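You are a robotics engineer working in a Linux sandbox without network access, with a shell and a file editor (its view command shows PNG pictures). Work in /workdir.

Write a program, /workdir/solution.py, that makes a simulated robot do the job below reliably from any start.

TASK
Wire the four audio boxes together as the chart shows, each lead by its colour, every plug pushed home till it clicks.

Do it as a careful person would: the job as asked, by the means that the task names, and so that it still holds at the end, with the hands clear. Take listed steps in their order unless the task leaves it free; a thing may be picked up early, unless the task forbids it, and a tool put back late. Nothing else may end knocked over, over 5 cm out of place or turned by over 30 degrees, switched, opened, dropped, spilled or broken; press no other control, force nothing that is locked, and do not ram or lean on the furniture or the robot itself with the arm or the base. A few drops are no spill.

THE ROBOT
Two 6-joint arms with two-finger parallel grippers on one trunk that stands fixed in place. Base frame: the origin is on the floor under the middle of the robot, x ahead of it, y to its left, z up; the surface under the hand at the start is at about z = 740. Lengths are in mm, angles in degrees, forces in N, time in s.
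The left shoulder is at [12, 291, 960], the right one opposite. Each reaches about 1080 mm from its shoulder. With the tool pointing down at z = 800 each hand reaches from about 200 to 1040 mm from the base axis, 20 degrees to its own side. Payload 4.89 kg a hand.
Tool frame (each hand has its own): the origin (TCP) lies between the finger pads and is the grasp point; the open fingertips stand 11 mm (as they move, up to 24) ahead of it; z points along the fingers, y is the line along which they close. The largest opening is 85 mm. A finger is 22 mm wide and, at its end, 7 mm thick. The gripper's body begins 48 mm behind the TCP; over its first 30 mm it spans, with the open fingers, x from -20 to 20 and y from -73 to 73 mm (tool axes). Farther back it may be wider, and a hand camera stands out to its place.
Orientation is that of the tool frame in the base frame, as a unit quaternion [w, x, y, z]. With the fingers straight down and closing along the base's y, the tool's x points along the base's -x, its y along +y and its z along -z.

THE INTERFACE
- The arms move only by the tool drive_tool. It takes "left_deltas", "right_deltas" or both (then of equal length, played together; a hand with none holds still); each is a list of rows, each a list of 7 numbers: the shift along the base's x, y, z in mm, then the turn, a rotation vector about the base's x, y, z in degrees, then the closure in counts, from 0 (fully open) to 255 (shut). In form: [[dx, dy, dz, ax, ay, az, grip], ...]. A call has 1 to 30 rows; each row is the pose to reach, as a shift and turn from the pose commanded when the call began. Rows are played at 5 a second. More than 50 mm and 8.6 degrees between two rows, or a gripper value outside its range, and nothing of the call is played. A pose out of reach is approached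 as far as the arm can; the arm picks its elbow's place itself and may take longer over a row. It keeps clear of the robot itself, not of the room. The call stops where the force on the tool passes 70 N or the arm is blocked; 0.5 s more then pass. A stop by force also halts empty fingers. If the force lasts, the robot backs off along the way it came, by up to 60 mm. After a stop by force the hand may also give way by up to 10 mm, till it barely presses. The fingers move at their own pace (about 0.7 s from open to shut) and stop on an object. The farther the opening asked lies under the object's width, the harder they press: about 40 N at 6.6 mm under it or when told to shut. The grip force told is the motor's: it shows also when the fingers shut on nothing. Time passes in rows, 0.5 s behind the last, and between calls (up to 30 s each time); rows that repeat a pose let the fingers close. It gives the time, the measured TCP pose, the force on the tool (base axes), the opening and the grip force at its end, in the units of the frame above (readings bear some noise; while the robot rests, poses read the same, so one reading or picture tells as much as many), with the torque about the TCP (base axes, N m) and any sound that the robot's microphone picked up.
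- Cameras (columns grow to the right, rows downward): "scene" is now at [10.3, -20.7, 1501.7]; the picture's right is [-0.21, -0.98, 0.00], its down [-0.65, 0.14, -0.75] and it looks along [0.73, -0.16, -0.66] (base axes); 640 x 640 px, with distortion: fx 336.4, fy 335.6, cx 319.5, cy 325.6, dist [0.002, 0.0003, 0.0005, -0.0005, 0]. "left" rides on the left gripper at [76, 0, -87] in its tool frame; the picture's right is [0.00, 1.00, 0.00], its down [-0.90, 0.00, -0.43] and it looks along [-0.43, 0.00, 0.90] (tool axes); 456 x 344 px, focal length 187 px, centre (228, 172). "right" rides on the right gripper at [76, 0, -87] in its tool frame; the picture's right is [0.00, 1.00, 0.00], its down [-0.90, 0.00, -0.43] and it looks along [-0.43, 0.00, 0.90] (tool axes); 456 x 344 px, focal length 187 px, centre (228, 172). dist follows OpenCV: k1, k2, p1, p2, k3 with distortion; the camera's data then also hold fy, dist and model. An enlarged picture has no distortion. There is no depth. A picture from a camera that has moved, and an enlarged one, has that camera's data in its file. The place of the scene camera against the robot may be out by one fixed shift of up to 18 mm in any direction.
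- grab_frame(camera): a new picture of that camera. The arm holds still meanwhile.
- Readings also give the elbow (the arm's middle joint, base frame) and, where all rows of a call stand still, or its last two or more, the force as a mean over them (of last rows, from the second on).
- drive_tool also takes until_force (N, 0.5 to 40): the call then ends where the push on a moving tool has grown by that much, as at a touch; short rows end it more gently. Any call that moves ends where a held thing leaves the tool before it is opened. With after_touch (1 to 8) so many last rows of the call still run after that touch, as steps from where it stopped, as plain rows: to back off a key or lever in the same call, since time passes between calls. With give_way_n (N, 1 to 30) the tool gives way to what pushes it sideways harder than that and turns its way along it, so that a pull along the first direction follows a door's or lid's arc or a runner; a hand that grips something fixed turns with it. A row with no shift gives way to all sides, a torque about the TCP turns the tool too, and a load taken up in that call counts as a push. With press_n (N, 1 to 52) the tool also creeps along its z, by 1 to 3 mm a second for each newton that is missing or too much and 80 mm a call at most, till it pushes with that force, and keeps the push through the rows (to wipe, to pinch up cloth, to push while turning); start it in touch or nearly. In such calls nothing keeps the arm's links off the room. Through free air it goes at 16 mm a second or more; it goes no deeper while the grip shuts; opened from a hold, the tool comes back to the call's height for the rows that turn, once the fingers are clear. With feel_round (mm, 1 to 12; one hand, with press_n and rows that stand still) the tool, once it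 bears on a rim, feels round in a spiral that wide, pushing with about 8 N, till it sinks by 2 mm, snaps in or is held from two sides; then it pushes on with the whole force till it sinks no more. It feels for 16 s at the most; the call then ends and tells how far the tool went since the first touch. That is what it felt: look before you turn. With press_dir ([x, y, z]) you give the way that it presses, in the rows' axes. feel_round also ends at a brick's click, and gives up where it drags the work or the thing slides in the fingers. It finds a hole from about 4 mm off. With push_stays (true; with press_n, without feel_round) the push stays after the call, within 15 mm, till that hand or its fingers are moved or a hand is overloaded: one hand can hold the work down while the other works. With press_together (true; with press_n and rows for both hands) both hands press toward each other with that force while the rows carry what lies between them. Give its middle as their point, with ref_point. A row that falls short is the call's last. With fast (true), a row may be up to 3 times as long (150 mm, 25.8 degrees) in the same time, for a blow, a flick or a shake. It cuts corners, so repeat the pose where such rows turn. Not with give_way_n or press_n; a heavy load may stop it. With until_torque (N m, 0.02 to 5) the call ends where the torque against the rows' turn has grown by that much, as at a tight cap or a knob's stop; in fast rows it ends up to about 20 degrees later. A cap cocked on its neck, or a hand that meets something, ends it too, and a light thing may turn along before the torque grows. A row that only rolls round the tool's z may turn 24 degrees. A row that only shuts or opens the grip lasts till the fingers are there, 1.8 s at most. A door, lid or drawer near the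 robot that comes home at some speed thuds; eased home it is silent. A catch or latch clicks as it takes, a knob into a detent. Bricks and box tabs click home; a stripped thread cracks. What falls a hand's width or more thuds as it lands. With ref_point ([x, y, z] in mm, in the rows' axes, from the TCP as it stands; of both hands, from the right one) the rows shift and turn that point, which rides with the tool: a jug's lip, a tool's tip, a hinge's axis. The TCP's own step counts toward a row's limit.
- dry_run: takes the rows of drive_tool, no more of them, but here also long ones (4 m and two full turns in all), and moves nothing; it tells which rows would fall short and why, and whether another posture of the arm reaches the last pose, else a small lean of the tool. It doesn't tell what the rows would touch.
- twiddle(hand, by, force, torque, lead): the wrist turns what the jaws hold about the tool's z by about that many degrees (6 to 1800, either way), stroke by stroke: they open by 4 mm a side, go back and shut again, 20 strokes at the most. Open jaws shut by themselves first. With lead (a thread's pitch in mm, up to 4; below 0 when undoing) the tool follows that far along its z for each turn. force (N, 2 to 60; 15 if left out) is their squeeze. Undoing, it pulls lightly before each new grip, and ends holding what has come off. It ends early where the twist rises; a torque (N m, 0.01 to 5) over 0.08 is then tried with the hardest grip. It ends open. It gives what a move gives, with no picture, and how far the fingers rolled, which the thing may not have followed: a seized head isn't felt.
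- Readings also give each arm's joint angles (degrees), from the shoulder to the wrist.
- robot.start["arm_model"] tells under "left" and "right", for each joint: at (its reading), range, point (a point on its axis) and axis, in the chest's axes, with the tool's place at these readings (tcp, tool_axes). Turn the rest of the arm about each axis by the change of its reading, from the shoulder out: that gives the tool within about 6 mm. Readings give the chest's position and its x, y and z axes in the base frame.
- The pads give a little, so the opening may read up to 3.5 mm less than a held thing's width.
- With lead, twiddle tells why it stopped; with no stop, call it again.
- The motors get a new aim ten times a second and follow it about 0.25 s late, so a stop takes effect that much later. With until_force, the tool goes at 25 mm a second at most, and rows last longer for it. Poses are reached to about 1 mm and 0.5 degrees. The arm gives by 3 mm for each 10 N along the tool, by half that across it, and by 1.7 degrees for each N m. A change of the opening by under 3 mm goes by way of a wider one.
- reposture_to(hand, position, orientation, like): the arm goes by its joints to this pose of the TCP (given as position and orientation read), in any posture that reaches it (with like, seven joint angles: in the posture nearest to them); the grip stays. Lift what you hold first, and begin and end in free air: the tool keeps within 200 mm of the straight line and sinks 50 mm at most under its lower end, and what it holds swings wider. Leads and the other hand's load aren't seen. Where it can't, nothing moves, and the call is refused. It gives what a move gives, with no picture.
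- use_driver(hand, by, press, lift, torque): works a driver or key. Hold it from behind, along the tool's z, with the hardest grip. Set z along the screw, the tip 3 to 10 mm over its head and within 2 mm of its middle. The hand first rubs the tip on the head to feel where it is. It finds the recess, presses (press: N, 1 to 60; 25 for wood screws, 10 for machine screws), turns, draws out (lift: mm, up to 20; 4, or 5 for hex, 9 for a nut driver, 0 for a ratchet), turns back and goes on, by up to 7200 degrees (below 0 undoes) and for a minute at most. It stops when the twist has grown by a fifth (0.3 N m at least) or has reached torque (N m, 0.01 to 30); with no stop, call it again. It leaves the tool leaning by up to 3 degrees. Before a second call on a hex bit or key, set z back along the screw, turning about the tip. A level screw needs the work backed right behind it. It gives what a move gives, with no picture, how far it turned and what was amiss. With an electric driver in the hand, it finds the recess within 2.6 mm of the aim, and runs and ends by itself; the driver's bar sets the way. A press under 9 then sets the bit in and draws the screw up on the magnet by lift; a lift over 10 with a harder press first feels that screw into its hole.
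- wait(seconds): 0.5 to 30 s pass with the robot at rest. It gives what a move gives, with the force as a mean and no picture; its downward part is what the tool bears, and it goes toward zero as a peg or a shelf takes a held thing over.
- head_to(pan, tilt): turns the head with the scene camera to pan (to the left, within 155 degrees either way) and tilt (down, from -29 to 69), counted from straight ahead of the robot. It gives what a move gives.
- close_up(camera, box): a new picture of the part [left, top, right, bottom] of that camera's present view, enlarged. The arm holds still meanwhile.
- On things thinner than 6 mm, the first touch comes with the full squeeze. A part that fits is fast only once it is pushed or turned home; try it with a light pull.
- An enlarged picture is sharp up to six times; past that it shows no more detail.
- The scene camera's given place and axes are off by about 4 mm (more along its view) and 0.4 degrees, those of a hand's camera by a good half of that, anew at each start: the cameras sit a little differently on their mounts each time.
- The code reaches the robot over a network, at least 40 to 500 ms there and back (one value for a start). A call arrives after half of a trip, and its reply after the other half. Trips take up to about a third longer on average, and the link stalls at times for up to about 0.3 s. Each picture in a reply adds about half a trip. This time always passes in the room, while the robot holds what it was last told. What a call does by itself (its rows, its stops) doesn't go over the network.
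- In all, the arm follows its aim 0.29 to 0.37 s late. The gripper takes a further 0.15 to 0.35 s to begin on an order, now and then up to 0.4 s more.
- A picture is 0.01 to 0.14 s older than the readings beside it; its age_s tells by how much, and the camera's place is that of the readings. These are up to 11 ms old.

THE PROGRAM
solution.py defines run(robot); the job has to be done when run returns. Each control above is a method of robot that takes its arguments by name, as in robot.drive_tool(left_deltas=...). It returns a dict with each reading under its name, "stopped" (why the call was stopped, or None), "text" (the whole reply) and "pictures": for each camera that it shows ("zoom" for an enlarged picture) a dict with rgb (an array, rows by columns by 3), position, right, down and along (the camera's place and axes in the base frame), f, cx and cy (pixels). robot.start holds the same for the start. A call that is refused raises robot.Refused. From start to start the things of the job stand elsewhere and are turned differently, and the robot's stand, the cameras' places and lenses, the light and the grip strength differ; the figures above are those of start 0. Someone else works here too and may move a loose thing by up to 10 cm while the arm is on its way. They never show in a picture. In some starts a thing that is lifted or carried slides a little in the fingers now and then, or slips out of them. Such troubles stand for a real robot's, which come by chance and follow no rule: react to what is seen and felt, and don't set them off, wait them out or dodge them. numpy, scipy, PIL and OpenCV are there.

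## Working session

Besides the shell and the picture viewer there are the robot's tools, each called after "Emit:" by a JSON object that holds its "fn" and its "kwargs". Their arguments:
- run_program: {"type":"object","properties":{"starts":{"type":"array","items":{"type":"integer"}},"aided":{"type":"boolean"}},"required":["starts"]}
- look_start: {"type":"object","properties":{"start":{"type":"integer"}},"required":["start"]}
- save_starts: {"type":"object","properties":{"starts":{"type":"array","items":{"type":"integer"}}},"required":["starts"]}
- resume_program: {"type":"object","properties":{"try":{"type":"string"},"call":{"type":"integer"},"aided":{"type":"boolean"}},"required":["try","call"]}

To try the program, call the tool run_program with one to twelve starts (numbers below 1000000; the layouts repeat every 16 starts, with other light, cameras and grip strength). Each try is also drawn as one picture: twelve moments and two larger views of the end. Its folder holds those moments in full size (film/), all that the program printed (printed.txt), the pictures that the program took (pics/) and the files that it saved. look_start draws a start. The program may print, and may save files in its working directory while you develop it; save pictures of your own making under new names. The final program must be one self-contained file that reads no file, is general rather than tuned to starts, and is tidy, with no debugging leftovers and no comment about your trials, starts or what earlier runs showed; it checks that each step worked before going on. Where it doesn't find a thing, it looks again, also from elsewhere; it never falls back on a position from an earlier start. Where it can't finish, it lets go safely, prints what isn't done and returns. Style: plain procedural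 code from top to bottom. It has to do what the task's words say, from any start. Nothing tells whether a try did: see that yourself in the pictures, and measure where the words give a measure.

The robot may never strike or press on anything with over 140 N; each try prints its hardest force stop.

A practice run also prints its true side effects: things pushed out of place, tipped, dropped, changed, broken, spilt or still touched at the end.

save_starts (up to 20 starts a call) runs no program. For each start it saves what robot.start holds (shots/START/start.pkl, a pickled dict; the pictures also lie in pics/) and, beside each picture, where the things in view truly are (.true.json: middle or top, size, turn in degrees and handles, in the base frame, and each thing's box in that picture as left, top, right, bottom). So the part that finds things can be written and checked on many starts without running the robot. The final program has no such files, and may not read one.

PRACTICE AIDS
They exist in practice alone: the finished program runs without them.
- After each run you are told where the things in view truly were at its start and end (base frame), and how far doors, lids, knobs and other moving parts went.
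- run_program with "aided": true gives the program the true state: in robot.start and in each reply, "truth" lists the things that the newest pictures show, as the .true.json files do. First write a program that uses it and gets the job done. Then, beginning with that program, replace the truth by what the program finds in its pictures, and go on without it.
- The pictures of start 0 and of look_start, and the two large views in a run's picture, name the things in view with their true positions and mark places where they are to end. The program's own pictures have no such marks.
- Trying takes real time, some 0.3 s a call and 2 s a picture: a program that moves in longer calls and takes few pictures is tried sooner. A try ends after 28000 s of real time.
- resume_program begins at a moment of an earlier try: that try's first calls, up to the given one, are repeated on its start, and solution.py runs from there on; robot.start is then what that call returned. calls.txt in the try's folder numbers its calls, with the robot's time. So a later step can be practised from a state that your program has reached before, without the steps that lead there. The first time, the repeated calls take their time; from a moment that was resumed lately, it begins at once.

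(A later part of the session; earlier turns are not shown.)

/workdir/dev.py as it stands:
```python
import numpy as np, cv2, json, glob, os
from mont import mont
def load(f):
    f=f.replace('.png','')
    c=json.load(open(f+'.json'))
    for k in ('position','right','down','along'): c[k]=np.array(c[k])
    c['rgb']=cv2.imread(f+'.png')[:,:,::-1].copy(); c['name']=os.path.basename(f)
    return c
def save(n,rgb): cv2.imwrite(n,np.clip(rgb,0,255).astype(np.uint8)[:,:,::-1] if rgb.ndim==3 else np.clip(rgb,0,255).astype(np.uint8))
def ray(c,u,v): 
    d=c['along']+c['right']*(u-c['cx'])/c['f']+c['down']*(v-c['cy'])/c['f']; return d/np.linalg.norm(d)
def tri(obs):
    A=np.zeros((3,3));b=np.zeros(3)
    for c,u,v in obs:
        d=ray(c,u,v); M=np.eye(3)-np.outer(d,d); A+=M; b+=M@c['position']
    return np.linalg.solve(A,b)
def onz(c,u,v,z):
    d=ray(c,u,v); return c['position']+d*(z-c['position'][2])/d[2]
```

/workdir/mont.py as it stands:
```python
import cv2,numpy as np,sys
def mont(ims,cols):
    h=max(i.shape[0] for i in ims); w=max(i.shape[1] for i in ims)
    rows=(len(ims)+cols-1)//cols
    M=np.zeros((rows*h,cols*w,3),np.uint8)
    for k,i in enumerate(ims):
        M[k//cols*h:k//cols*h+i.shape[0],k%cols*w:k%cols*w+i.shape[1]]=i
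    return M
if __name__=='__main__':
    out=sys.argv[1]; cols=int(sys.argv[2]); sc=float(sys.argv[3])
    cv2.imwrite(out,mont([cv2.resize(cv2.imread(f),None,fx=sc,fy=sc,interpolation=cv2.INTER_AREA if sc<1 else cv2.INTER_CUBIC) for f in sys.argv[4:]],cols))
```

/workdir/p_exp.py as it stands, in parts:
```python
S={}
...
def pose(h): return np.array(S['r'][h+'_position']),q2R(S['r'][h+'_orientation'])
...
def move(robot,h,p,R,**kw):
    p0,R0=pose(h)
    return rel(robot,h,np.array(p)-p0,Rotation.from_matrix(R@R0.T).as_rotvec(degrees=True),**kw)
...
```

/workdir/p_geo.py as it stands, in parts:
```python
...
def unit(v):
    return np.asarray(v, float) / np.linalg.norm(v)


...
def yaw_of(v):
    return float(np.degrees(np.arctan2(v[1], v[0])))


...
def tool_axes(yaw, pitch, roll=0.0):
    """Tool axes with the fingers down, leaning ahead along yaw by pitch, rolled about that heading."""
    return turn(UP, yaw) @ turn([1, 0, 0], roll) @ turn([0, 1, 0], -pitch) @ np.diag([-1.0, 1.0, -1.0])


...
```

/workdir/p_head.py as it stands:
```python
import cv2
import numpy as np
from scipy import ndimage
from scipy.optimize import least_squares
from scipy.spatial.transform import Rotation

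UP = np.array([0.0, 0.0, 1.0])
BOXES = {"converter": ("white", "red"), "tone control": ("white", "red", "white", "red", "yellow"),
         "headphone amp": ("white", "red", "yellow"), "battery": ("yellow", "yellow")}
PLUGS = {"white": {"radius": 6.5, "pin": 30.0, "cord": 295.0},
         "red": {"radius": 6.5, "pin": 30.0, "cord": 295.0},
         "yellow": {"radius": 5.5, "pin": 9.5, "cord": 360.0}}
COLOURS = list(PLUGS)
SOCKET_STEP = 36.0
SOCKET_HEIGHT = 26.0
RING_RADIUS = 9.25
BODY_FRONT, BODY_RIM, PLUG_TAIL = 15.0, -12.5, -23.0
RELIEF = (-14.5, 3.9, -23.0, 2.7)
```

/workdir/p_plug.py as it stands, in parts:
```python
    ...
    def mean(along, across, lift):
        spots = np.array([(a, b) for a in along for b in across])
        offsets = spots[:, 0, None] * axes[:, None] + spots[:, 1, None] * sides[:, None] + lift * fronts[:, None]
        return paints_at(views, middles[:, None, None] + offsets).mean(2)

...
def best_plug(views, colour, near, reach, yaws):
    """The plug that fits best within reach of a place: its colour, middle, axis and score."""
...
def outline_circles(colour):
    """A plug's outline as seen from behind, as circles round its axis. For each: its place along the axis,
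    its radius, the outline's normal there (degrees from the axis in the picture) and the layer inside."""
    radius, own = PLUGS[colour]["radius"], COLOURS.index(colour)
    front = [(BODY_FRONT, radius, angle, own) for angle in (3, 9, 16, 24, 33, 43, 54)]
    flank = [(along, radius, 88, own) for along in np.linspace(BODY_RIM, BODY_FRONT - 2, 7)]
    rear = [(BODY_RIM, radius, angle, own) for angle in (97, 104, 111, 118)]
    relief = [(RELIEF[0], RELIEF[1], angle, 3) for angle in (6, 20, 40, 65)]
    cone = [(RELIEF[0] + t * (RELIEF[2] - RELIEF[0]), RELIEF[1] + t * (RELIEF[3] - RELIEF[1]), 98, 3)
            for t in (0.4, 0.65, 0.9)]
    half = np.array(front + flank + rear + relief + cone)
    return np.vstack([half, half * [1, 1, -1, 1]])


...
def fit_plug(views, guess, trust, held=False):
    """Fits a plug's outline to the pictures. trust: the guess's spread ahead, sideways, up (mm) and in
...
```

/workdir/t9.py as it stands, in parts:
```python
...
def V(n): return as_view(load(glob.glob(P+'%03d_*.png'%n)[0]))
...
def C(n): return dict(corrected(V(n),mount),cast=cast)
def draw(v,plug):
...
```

View /workdir/v/a.png

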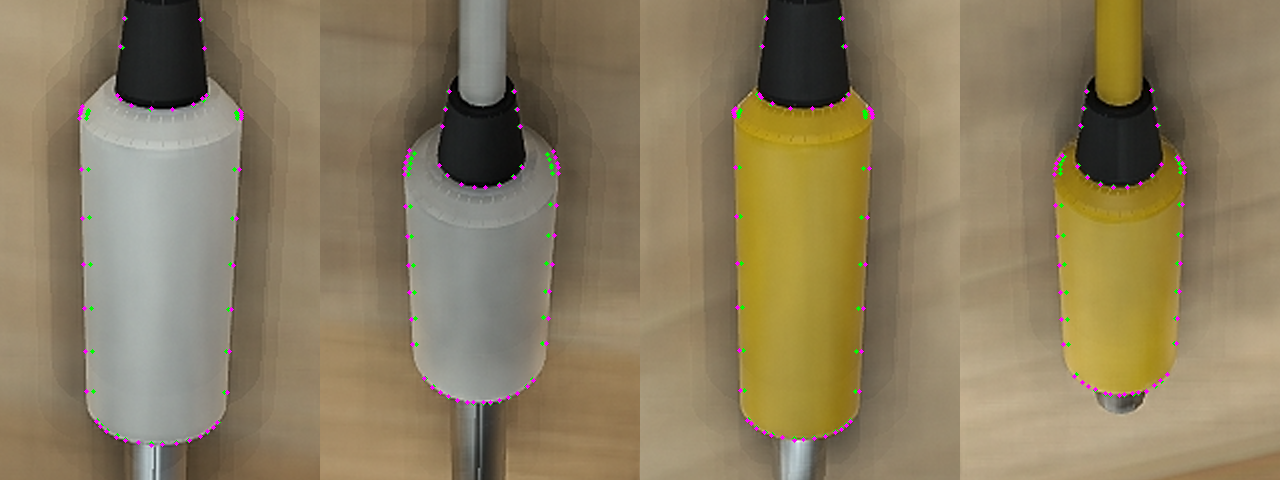

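```bash
cd /workdir && sed -i 's/"radius": 6.5/"radius": 7.0/; s/"radius": 5.5/"radius": 6.0/' p_head.py && sed -i 's/front = \[(BODY_FRONT, radius, angle, own)/front = [(BODY_FRONT - 0.5, radius - 0.1, angle, own)/' p_plug.py && cat > t10.py <<'E'
__name__='x'
exec(open('t9.py').read())
ims=[]
def rep(tag,p,vs):
    print(tag,p['at'].round(2),round(yaw_of(p['axis']),1),round(np.degrees(np.arcsin(p['axis'][2])),1),round(p['fit'],2))
    for v in vs:
        im,e=draw(v,p); ims.append(cv2.resize(im,None,fx=.75,fy=.75)); e=e.reshape(2,-1); print('   ',' '.join('%.1f'%t for t in e.mean(0)))
def tool(v):
    # tool pose from raw hand camera
    Rc=np.column_stack([[0,1,0],unit([-.9,0,-.43]),unit([-.43,0,.9])]); Rt=v['R']@Rc.T
    return v['p']-Rt@[76,0,-87],Rt
for col,B,yaw,ids,held,seat in (('white',[687.9,-177.8,746.5],-34,(20,24),(31,35,39,50),54),('yellow',[543.6,-345,745.5],-68,(58,62),(69,72,77,95),100)):
    vs=[C(i) for i in ids]
    g=best_plug(vs[:1],col,np.array(B),6,np.arange(yaw-20,yaw+21,5.))
    p=fit_plug(vs,g,np.array([3,3,3,8,8.])); rep('both',p,vs)
    for v in vs:
        q=fit_plug([v],g,np.array([3,3,3,8,8.])); rep('one',q,[])
    P0,R0=tool(V(held[0])); o=R0.T@(p['at']-P0); a=R0.T@p['axis']; print('tool',o.round(2),a.round(3))
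    for i in held:
        P1,R1=tool(V(i)); 
        q=fit_plug([C(i)],dict(colour=col,at=P1+R1@o,axis=R1@a),np.array([3,1,3,3,10.]),held=True); rep('held',q,[C(i)])
        print('   tool',(R1.T@(q['at']-P1)).round(2),(R1.T@q['axis']).round(3))
cv2.imwrite('v/a.png',mont(ims,6))
E
python t10.py | tail -n +12
```

```text
[-0.01142257  0.04473097]
both [ 687.83 -177.53  745.76] -34.0 0.4 0.87
    0.1 0.0 0.1 0.0 -0.1 -0.1 -0.1 -0.0 0.0 0.0 -0.0 0.0 -0.0 -0.0 0.0 0.1 0.1 0.2 -0.6 -0.6 -0.5 -0.4 0.1 0.1 0.1
    -0.0 0.0 -0.0 -0.0 -0.0 0.0 0.0 0.0 -0.0 -0.0 -0.0 -0.0 -0.0 -0.0 0.1 0.0 0.1 0.1 -0.1 -0.1 -0.1 -0.0 0.1 0.1 0.1
one [ 687.86 -177.68  745.91] -33.9 -2.4 0.84
one [ 687.44 -177.18  746.11] -34.0 0.6 1.0
tool [ 3.41 -0.05 22.73] [-0.908 -0.003  0.419]
held [ 687.05 -177.04  746.59] -34.2 0.2 1.0
    -0.0 -0.0 -0.0 -0.0 -0.0 -0.0 0.0 -0.0 -0.0 -0.8 -0.5 -0.8 -0.8 -0.7 -0.0 -0.0 -0.0 0.0 -0.0 -0.0 0.0 -0.0 0.1 -0.0 -0.0
   tool [ 3.89 -0.07 21.58] [-0.906 -0.006  0.423]
held [ 687.37 -176.44  775.98] -34.2 0.3 0.97
    -0.0 -0.0 0.0 -0.0 -0.0 -0.0 0.4 -0.1 0.0 -0.8 -0.4 -0.3 -0.1 -0.7 -0.0 -0.0 0.0 0.1 -0.0 -0.0 -0.0 0.0 0.1 0.0 -0.0
   tool [ 3.81 -0.09 21.7 ] [-0.907 -0.006  0.422]
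held [ 678.35 -238.13  781.92] -45.2 -0.2 1.0
    -0.0 -0.0 -0.0 0.0 -0.0 0.0 0.0 -0.0 -0.0 -0.8 -0.7 -0.5 -0.4 -0.5 -0.0 0.0 -0.0 0.0 -0.0 -0.0 0.0 0.0 0.0 0.0 -0.0
   tool [ 3.97 -0.07 21.47] [-0.906 -0.004  0.424]
held [ 715.16 -274.22  766.93] -45.2 -1.1 1.0
    -0.0 -0.0 -0.0 -0.0 0.0 0.0 -0.1 -0.0 -0.0 -0.8 -0.8 -0.8 0.3 0.1 -0.0 -0.0 0.0 0.0 -0.0 -0.0 -0.0 -0.0 0.1 -0.4 -0.0
   tool [ 4.13 -0.04 21.06] [-0.931  0.001  0.365]
both [ 543.64 -344.35  745.7 ] -67.6 0.5 0.96
    0.3 0.3 0.3 0.2 0.1 -0.0 0.0 -0.0 -0.1 -0.0 -0.0 -0.0 -0.0 -0.0 -0.0 -0.0 0.1 0.1 -0.1 -0.1 -0.1 -0.1 0.1 0.0 0.0
    -0.1 -0.1 -0.1 -0.1 -0.1 -0.1 -0.0 -0.1 -0.0 -0.0 -0.1 -0.1 -0.1 -0.1 -0.1 -0.2 -0.2 -0.3 0.0 -0.0 -0.0 0.0 0.0 0.0 -0.0
one [ 543.63 -344.18  746.24] -67.6 1.7 1.0
one [ 544.03 -345.54  744.7 ] -67.6 0.9 1.0
tool [ 4.17  0.33 22.2 ] [-0.908  0.005  0.418]
held [ 543.12 -344.24  745.5 ] -68.9 0.7 0.89
    -0.0 -0.0 0.3 -0.1 -0.1 0.2 -0.3 0.0 -0.0 -0.7 -0.5 -0.3 -0.4 -0.3 -0.0 -0.0 -0.0 0.0 -0.0 -0.0 -0.0 0.0 -0.0 -0.3 0.0
   tool [ 4.53 -0.11 22.26] [-0.91  -0.019  0.415]
held [ 543.23 -344.05  775.07] -68.8 1.1 0.86
    0.5 0.2 0.0 -0.1 -0.1 -0.0 -0.2 -0.0 0.0 -0.7 -0.7 -0.8 -0.2 -0.2 -0.0 -0.0 -0.0 -0.0 -0.0 -0.0 -0.0 0.0 0.1 0.0 0.0
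   tool [ 3.99 -0.09 22.9 ] [-0.913 -0.016  0.409]
held [ 542.61 -372.74  780.98] -50.6 0.9 0.89
    0.5 0.4 0.0 -0.1 -0.1 -0.0 -0.2 0.1 -0.0 -0.8 -0.3 -0.5 -0.3 -0.6 0.0 -0.1 -0.1 -0.1 -0.0 -0.0 0.0 0.0 0.1 0.1 0.0
   tool [ 4.04 -0.07 22.85] [-0.912 -0.016  0.409]
held [ 575.54 -414.04  766.08] -48.9 1.0 1.0
    -0.1 -0.0 -0.0 -0.0 0.0 0.0 -0.0 -0.0 -0.1 -0.8 0.0 -0.5 -0.8 -0.8 -0.0 -0.0 0.0 0.0 -0.0 0.0 -0.0 -0.0 -0.1 -0.3 -0.0
   tool [ 4.94 -0.09 21.48] [-0.928  0.001  0.373]
```

View /workdir/v/a.png

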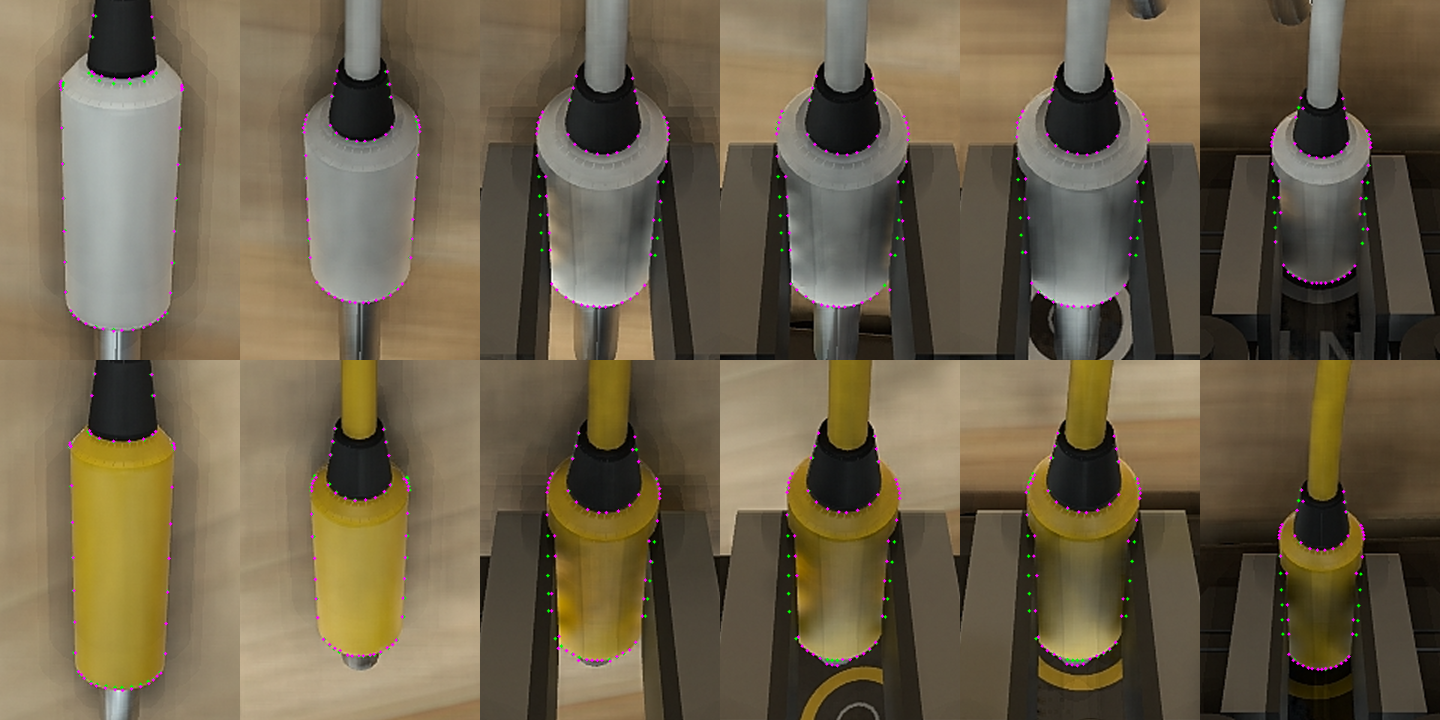

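```bash
cd /workdir && cat t7.py; cat t8.py | head -50; python - <<'E'
from dev import *
ims=[]
for s in range(16):
    c=load(f'sz/{s}_1'); ims.append(cv2.resize(c['rgb'][:,:,::-1],None,fx=.75,fy=.75,interpolation=cv2.INTER_AREA))
cv2.imwrite('v/a.png',mont(ims,4))
E
```

```text
for f in ('p_head','p_geo','p_box','p_plug'): exec(open(f+'.py').read())
from dev import *
import pickle,time,sys
rings=pickle.load(open('rings16.pkl','rb'))
ims=[]
for s in range(16):
    v=as_view(load(f'sz/{s}_1.png')); v['cast']=(0,0.03)
    R=rings[s]; R=R[R[:,0]<1045]; c=np.median(R@heading(-45)); lat=np.sort(R@heading(-135))[1]
    a,b=np.meshgrid(np.arange(-130,680.),np.arange(20,-340,-1.))
    G=(lat+a)[...,None]*heading(-135)+(c+b)[...,None]*heading(-45)+744*UP
    t=time.time(); P=find_plugs([v],G,b<0,740); t1=time.time()-t
    P.sort(key=lambda p:(p['colour'],p['at']@heading(-135)))
    o=[]
    for col in COLOURS:
        Q=[p for p in P if p['colour']==col]
        o.append((col[0],[round(p['score'],1) for p in Q],[cord_costs([v],p,Q,740).round().astype(int).tolist() for p in Q[::2]]))
    print(s,round(t1,1),round(time.time()-t,1),*o)
    if s in (1,13,15): ims+=[sample(v,G).astype(np.uint8),(paints_at([v],G)[...,[1,2,0]]*255).astype(np.uint8)]
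save('v/a.png',mont(ims,2))
for f in ('p_head','p_geo','p_box','p_plug'): exec(open(f+'.py').read())
from dev import *
import pickle,time,sys
rings=pickle.load(open('rings16.pkl','rb'))
for s in (2,6,11,12,15):
    v=as_view(load(f'sz/{s}_1.png'))
    R=rings[s]; R=R[R[:,0]<1045]; c=np.median(R@heading(-45)); lat=np.sort(R@heading(-135))[1]
    g=(lat+197)*heading(-135)+c*heading(-45); p,sc=search_box(v,'tone control',[*g[:2],-45],765,30,6); p,a=fit_box(v,'tone control',p,765)
    v['cast']=white_cast(v,'tone control',p,765)
    a,b=np.meshgrid(np.arange(-130,680.),np.arange(20,-340,-1.))
    G=(lat+a)[...,None]*heading(-135)+(c+b)[...,None]*heading(-45)+744*UP
    P=find_plugs([v],G,b<0,740)
    l=np.log(np.median([sample(v,p['at'][None])[0] for p in P if p['colour']=='white'],0)+4)
    print(s,v['cast'].round(2),(l[:2]-l[1:]).round(2),[(p['colour'][0],round(p['score'],1)) for p in P])
M=np.array([0,.03,-.02,-1.19,-.9,-.06])
def L(f):
    v=corrected(as_view(load('runs/'+f)),M); v['cast']=cast; return v
cast=None
v=L('003_start0/pics/015_zoom'); cast=white_cast(v,'tone control',[834.5,-176.4,-44.97],766.1); print(cast)
ims=[]
def draw(v,p):
    im=cv2.resize(v['rgb'],None,fx=2,fy=2).astype(np.uint8)
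    sp,found,n,tw,_=outline_edges(v,p,.7)
    for q in found: cv2.circle(im,tuple(np.int32(q*2)),2,(0,255,0),-1)
    for q in project(v,body_points(p,plug_outline(p,v['p'])[0],tw)): cv2.circle(im,tuple(np.int32(q*2)),1,(0,0,255),-1)
    cv2.circle(im,tuple(np.int32(2*project(v,p['at']+p['axis']*(15+PLUGS[p['colour']]['pin'])))),3,(255,0,255),-1)
    return im[100:600,250:650]
for f,col,at,yaw,tr in [('003_start0/pics/022_zoom','red',[772.8,-144.7,746.5],-49,[3,3,2,5,3]),('003_start0/pics/025_zoom','yellow',[543.6,-345,745.5],-68,[3,3,2,5,3]),
    ('003_start0/pics/014_right','white',[813.7,-99,746.5],-55,[3,3,2,5,3]),
    ('006_start0/pics/051_zoom','red',[772.8,-144.7,746.5],-49,[3,1,2,2,3]),('006_start0/pics/055_zoom','red',[771.4,-145.9,769.6],-49,[3,1,2,2,3]),('006_start0/pics/056_zoom','red',[771.4,-145.9,769.6],-49,[3,1,2,2,3]),
    ('006_start0/pics/098_zoom','red',[798.4,-191.2,766.1],-45,[3,1,2,2,3])]:
    v=L(f); t=time.time(); p=fit_plug([v],dict(colour=col,at=np.array(at),axis=heading(yaw)),np.array(tr))
    print(f,p['at'].round(1),round(yaw_of(p['axis']),1),round(np.degrees(p['axis'][2]),1),round(p['fit'],2),round(time.time()-t,1)); ims.append(draw(v,p))
ims.append(cv2.resize((paint_layers(L('006_start0/pics/054_right'))[...,[1,2,0]]*255).astype(np.uint8),(456,344)))
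save('v/a.png',mont(ims,4))
```

View /workdir/v/a.png

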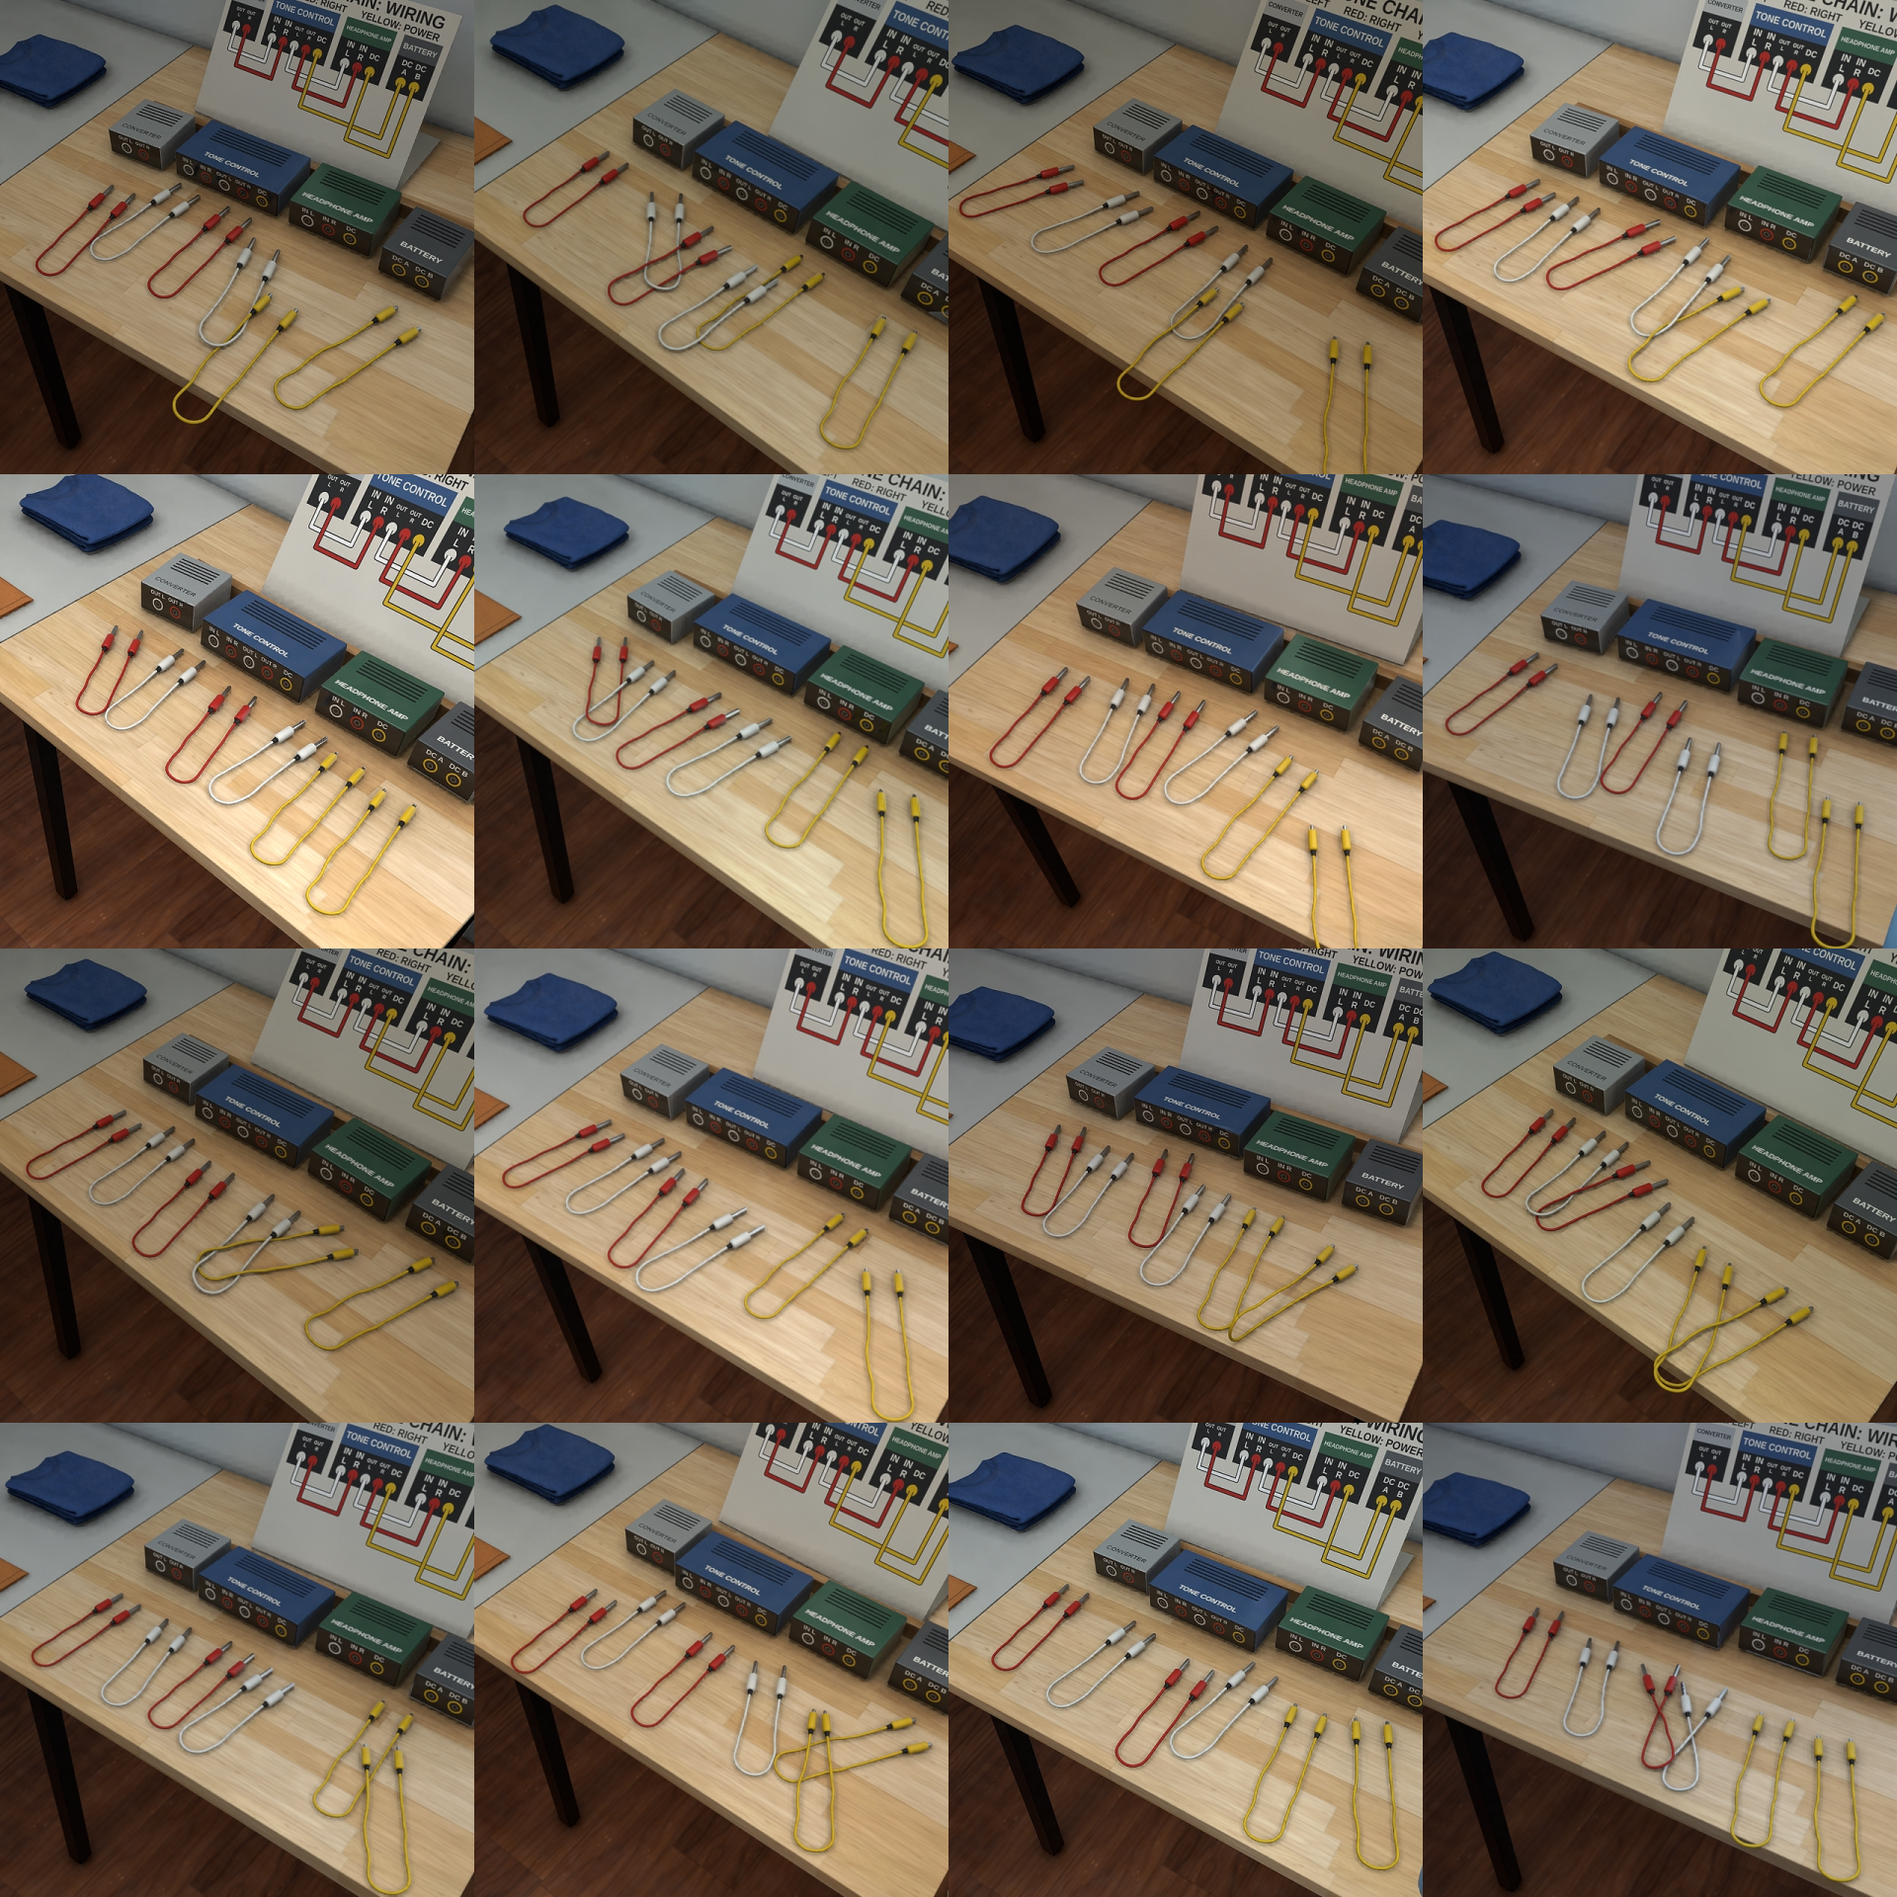

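```bash
cd /workdir && python - <<'E'
import pickle,glob,numpy as np
fs=sorted(glob.glob('shots/*/start.pkl'))
print(len(fs))
s=pickle.load(open(fs[0],'rb')); print(list(s)); print(s['arm_model']['right'])
for f in fs:
    s=pickle.load(open(f,'rb')); m=s['arm_model']
    k=[x for x in s if 'chest' in x or 'head' in x]
    print(f.split('/')[1],s[k[0]],s[k[-1]],s['left_position'],s['right_position'],s['left_orientation'])
E
grep -l dry_run runs/*/solution.py; grep -h -i "short\|reach" runs/*/printed.txt | cut -c1-400 | head -8
```

```text
16
['stopped', 'text', 'clock', 'left_position', 'left_orientation', 'left_force', 'left_wrist_torque', 'left_grip_width', 'left_finger_force', 'left_joint angles', 'left_elbow', 'right_position', 'right_orientation', 'right_force', 'right_wrist_torque', 'right_grip_width', 'right_finger_force', 'right_joint angles', 'right_elbow', 'chest position', 'chest axes', 'head pan, tilt', 'pictures', 'arm_model']
{'at': [-13.91, 5.7, 0.0, 90.34, 96.05, 90.0, -13.91], 'range': [[-170.0, 170.0], [-95.0, 112.0], [0.0, 0.0], [2.0, 164.0], [-66.0, 273.0], [-170.0, 170.0], [-175.0, 175.0]], 'point': [[60.0, -420.0, 0.0], [93.2, -286.0, 0.0], [93.2, -286.0, 0.0], [102.7, -423.4, 422.9], [481.1, -517.1, 381.6], [511.6, -393.8, 381.6], [608.7, -417.8, 281.6]], 'axis': [[0.0, 0.0, 1.0], [0.2404, 0.9707, 0.0], [0.0, 0.0, 0.0], [0.2404, 0.9707, 0.0], [-0.2404, -0.9707, 0.0], [-0.9707, 0.2404, 0.0], [0.0, 0.0, -1.0]], 'slides': [False, False, False, False, False, False, False], 'tcp': [608.7, -417.8, 139.6], 'tool_axes': [[-1.0, 0.0, 0.0], [0.0, 1.0, 0.0], [0.0, 0.0, -1.0]]}
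0 [0.1, -0.1, 960.0] [-12.2, 41.3] [553.1, 92.1, 1075.1] [608.8, -417.9, 1099.6] [0.0, 0.0, 1.0, 0.0]
1 [0.2, 0.1, 960.0] [-2.4, 55.4] [549.8, 108.9, 1080.3] [606.7, -532.7, 1028.1] [0.0, 0.0, 1.0, 0.0]
10 [0.0, 0.0, 960.2] [-16.0, 46.0] [559.1, 42.6, 1043.5] [610.2, -495.9, 1091.6] [0.0, 0.0, 1.0, 0.0]
11 [0.0, -0.1, 960.1] [-5.2, 54.6] [529.3, 184.5, 1000.7] [479.6, -290.1, 1078.2] [0.0, 0.0, 1.0, 0.0]
12 [-0.0, 0.1, 959.8] [-7.6, 46.8] [549.5, 110.5, 1064.9] [468.4, -433.3, 1031.5] [0.0, 0.0, 1.0, 0.0]
13 [-0.0, -0.1, 959.9] [-7.8, 52.1] [558.6, 47.0, 1062.1] [594.7, -370.5, 1030.0] [0.0, 0.0, 1.0, 0.0]
14 [0.2, -0.1, 960.0] [-14.0, 48.6] [551.2, 102.4, 1083.4] [458.6, -438.4, 1095.6] [0.0, 0.0, 1.0, 0.0]
15 [0.1, -0.1, 960.0] [-15.9, 45.5] [559.1, 40.8, 1052.3] [641.6, -467.2, 1052.0] [0.0, 0.0, 1.0, 0.0]
2 [-0.1, -0.1, 959.9] [-6.9, 50.2] [542.4, 141.9, 1042.8] [642.3, -422.1, 1023.8] [0.0, 0.0, 1.0, 0.0]
3 [0.1, 0.1, 959.9] [-11.8, 47.9] [640.9, 86.9, 1002.3] [510.7, -462.6, 1054.8] [0.0, 0.0, 1.0, 0.0]
4 [-0.1, 0.1, 959.8] [0.8, 54.7] [553.1, 90.2, 1050.2] [565.2, -359.9, 1087.3] [0.0, 0.0, 1.0, 0.0]
5 [-0.1, -0.0, 960.0] [-4.7, 42.8] [538.3, 156.4, 1097.2] [526.1, -407.8, 1027.2] [0.0, 0.0, 1.0, 0.0]
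6 [0.0, 0.1, 960.0] [-16.2, 56.7] [535.2, 166.9, 1097.7] [493.4, -266.0, 1106.8] [0.0, 0.0, 1.0, 0.0]
7 [0.1, -0.0, 959.9] [-19.8, 49.8] [590.2, 74.2, 1003.8] [439.8, -446.4, 1009.6] [0.0, 0.0, 1.0, 0.0]
8 [-0.1, -0.1, 960.0] [-1.2, 41.7] [551.9, 97.7, 1082.8] [637.4, -378.9, 1003.2] [0.0, 0.0, 1.0, 0.0]
9 [-0.0, -0.0, 960.1] [-10.8, 51.3] [543.1, 138.2, 1088.8] [638.5, -413.5, 1011.6] [0.0, 0.0, 1.0, 0.0]
```

```bash
cd /workdir && cat p_head.py p_geo.py p_exp.py > solution.py && cat >> solution.py <<'E'
def run(robot):
    S['r']=robot.start
    move(robot,'left',[480,380,1100],tool_axes(0,0)); move(robot,'right',[430,-620,1100],tool_axes(0,0))
    def dry(h,poses):
        p0,R0=pose(h)
        rows=[[*map(float,np.array(p)-p0),*map(float,Rotation.from_matrix(R@R0.T).as_rotvec(degrees=True)),0] for p,R in poses]
        return robot.dry_run(**{h+'_deltas':rows})
    r=dry('right',[([600,-200,900],tool_axes(-45,20)),([600,-200,768],tool_axes(-45,20))]); print({k:v for k,v in r.items()})
    r=dry('right',[([600,-200,900],tool_axes(-45,20)),([1020,0,768],tool_axes(-45,20))]); print({k:v for k,v in r.items()})
    for P in ([371,-257,768],[420,-150,768],[330,-330,768]):
      for pit in (10,25):
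        r=dry('right',[(np.array(P)+[0,0,150],tool_axes(-45,pit)),(P,tool_axes(-45,pit))]); print(P,pit,r['text'][:260])
    r=robot.close_up(camera='right',box=[100,100,214,186]); print(list(r),r['text'][:200],list(r['pictures']))
E
```

```text
(no output)
```

Emit:
{"fn": "run_program", "kwargs": {"starts": [0]}}

```text
start 0: the program ran to its end; ended at 8 s after 11 calls; force stops 0; side effects: none; picture: runs/008_start0/film.png
truly, at the start (base frame, mm): white signal lead middle [778.0, -10.0, 743.0]; white jack plug middle [856.0, -83.0, 746.0], turned -145.0 degrees; white jack plug middle [820.0, -108.0, 746.0], turned -145.0 degrees; red signal lead middle [775.0, 75.0, 743.0]; red jack plug middle [869.0, 23.0, 746.0], turned -131.0 degrees; red jack plug middle [841.0, -10.0, 746.0], turned -131.0 degrees; white signal lead middle [595.0, -138.0, 744.0]; white jack plug middle [697.0, -184.0, 746.0], turned -124.0 degrees; white jack plug middle [664.0, -214.0, 746.0], turned -123.0 degrees; red signal lead middle [694.0, -87.0, 743.0]; red jack plug middle [780.0, -153.0, 746.0], turned -139.0 degrees; red jack plug middle [746.0, -182.0, 746.0], turned -139.0 degrees; yellow power lead middle [481.0, -248.0, 742.0]; yellow power plug middle [544.0, -346.0, 746.0], turned -158.0 degrees; yellow power plug middle [504.0, -362.0, 746.0], turned -158.0 degrees; yellow power lead middle [506.0, -111.0, 742.0]
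truly, at the end (base frame, mm): white signal lead middle [778.0, -10.0, 743.0]; white jack plug middle [856.0, -83.0, 746.0], turned -145.0 degrees; white jack plug middle [820.0, -108.0, 746.0], turned -145.0 degrees; red signal lead middle [775.0, 75.0, 743.0]; red jack plug middle [869.0, 23.0, 746.0], turned -131.0 degrees; red jack plug middle [841.0, -10.0, 746.0], turned -131.0 degrees; white signal lead middle [595.0, -138.0, 744.0]; white jack plug middle [697.0, -184.0, 746.0], turned -124.0 degrees; white jack plug middle [664.0, -214.0, 746.0], turned -123.0 degrees; red signal lead middle [694.0, -87.0, 743.0]; red jack plug middle [780.0, -153.0, 746.0], turned -139.0 degrees; red jack plug middle [746.0, -182.0, 746.0], turned -139.0 degrees; yellow power lead middle [481.0, -248.0, 742.0]; yellow power plug middle [544.0, -346.0, 746.0], turned -158.0 degrees; yellow power plug middle [504.0, -362.0, 746.0], turned -158.0 degrees; yellow power lead middle [506.0, -111.0, 742.0]
{'stopped': None, 'text': 'every row is in reach', 'every row is in reach': '', 'pictures': {}}
{'stopped': None, 'text': 'right hand would fall short: row 2 (row 2: joint 3 at its end (1 is at the shoulder); short by 96.0 mm and 0.0 degrees; no clear posture reaches the last pose from here)', 'right hand would fall short': 'row 2 (row 2: joint 3 at its end (1 is at the shoulder); short by 96.0 mm and 0.0 degrees; no clear posture reaches the last pose from here)', 'pictures': {}}
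[371, -257, 768] 10 every row is in reach
[371, -257, 768] 25 every row is in reach
[420, -150, 768] 10 every row is in reach
[420, -150, 768] 25 every row is in reach
[330, -330, 768] 10 right hand would fall short: row 2 (row 2: the arm would meet the robot's body; short by 35.0 mm and 0.0 degrees; no clear posture reaches the last pose from here; it does with the tool turned by [-10.0, 10.0, -3.0] degrees about the base axes)
[330, -330, 768] 25 right hand would fall short: row 2 (row 2: the arm would meet the robot's body; short by 90.0 mm and 0.0 degrees; no clear posture reaches the last pose from here; it does with the tool turned by [-10.0, 10.0, -6.0] degrees about the base axes)
['stopped', 'text', '4.00 times; it has an f, cx and cy of its own', 'pictures'] 4.00 times; it has an f, cx and cy of its own ['zoom']
```

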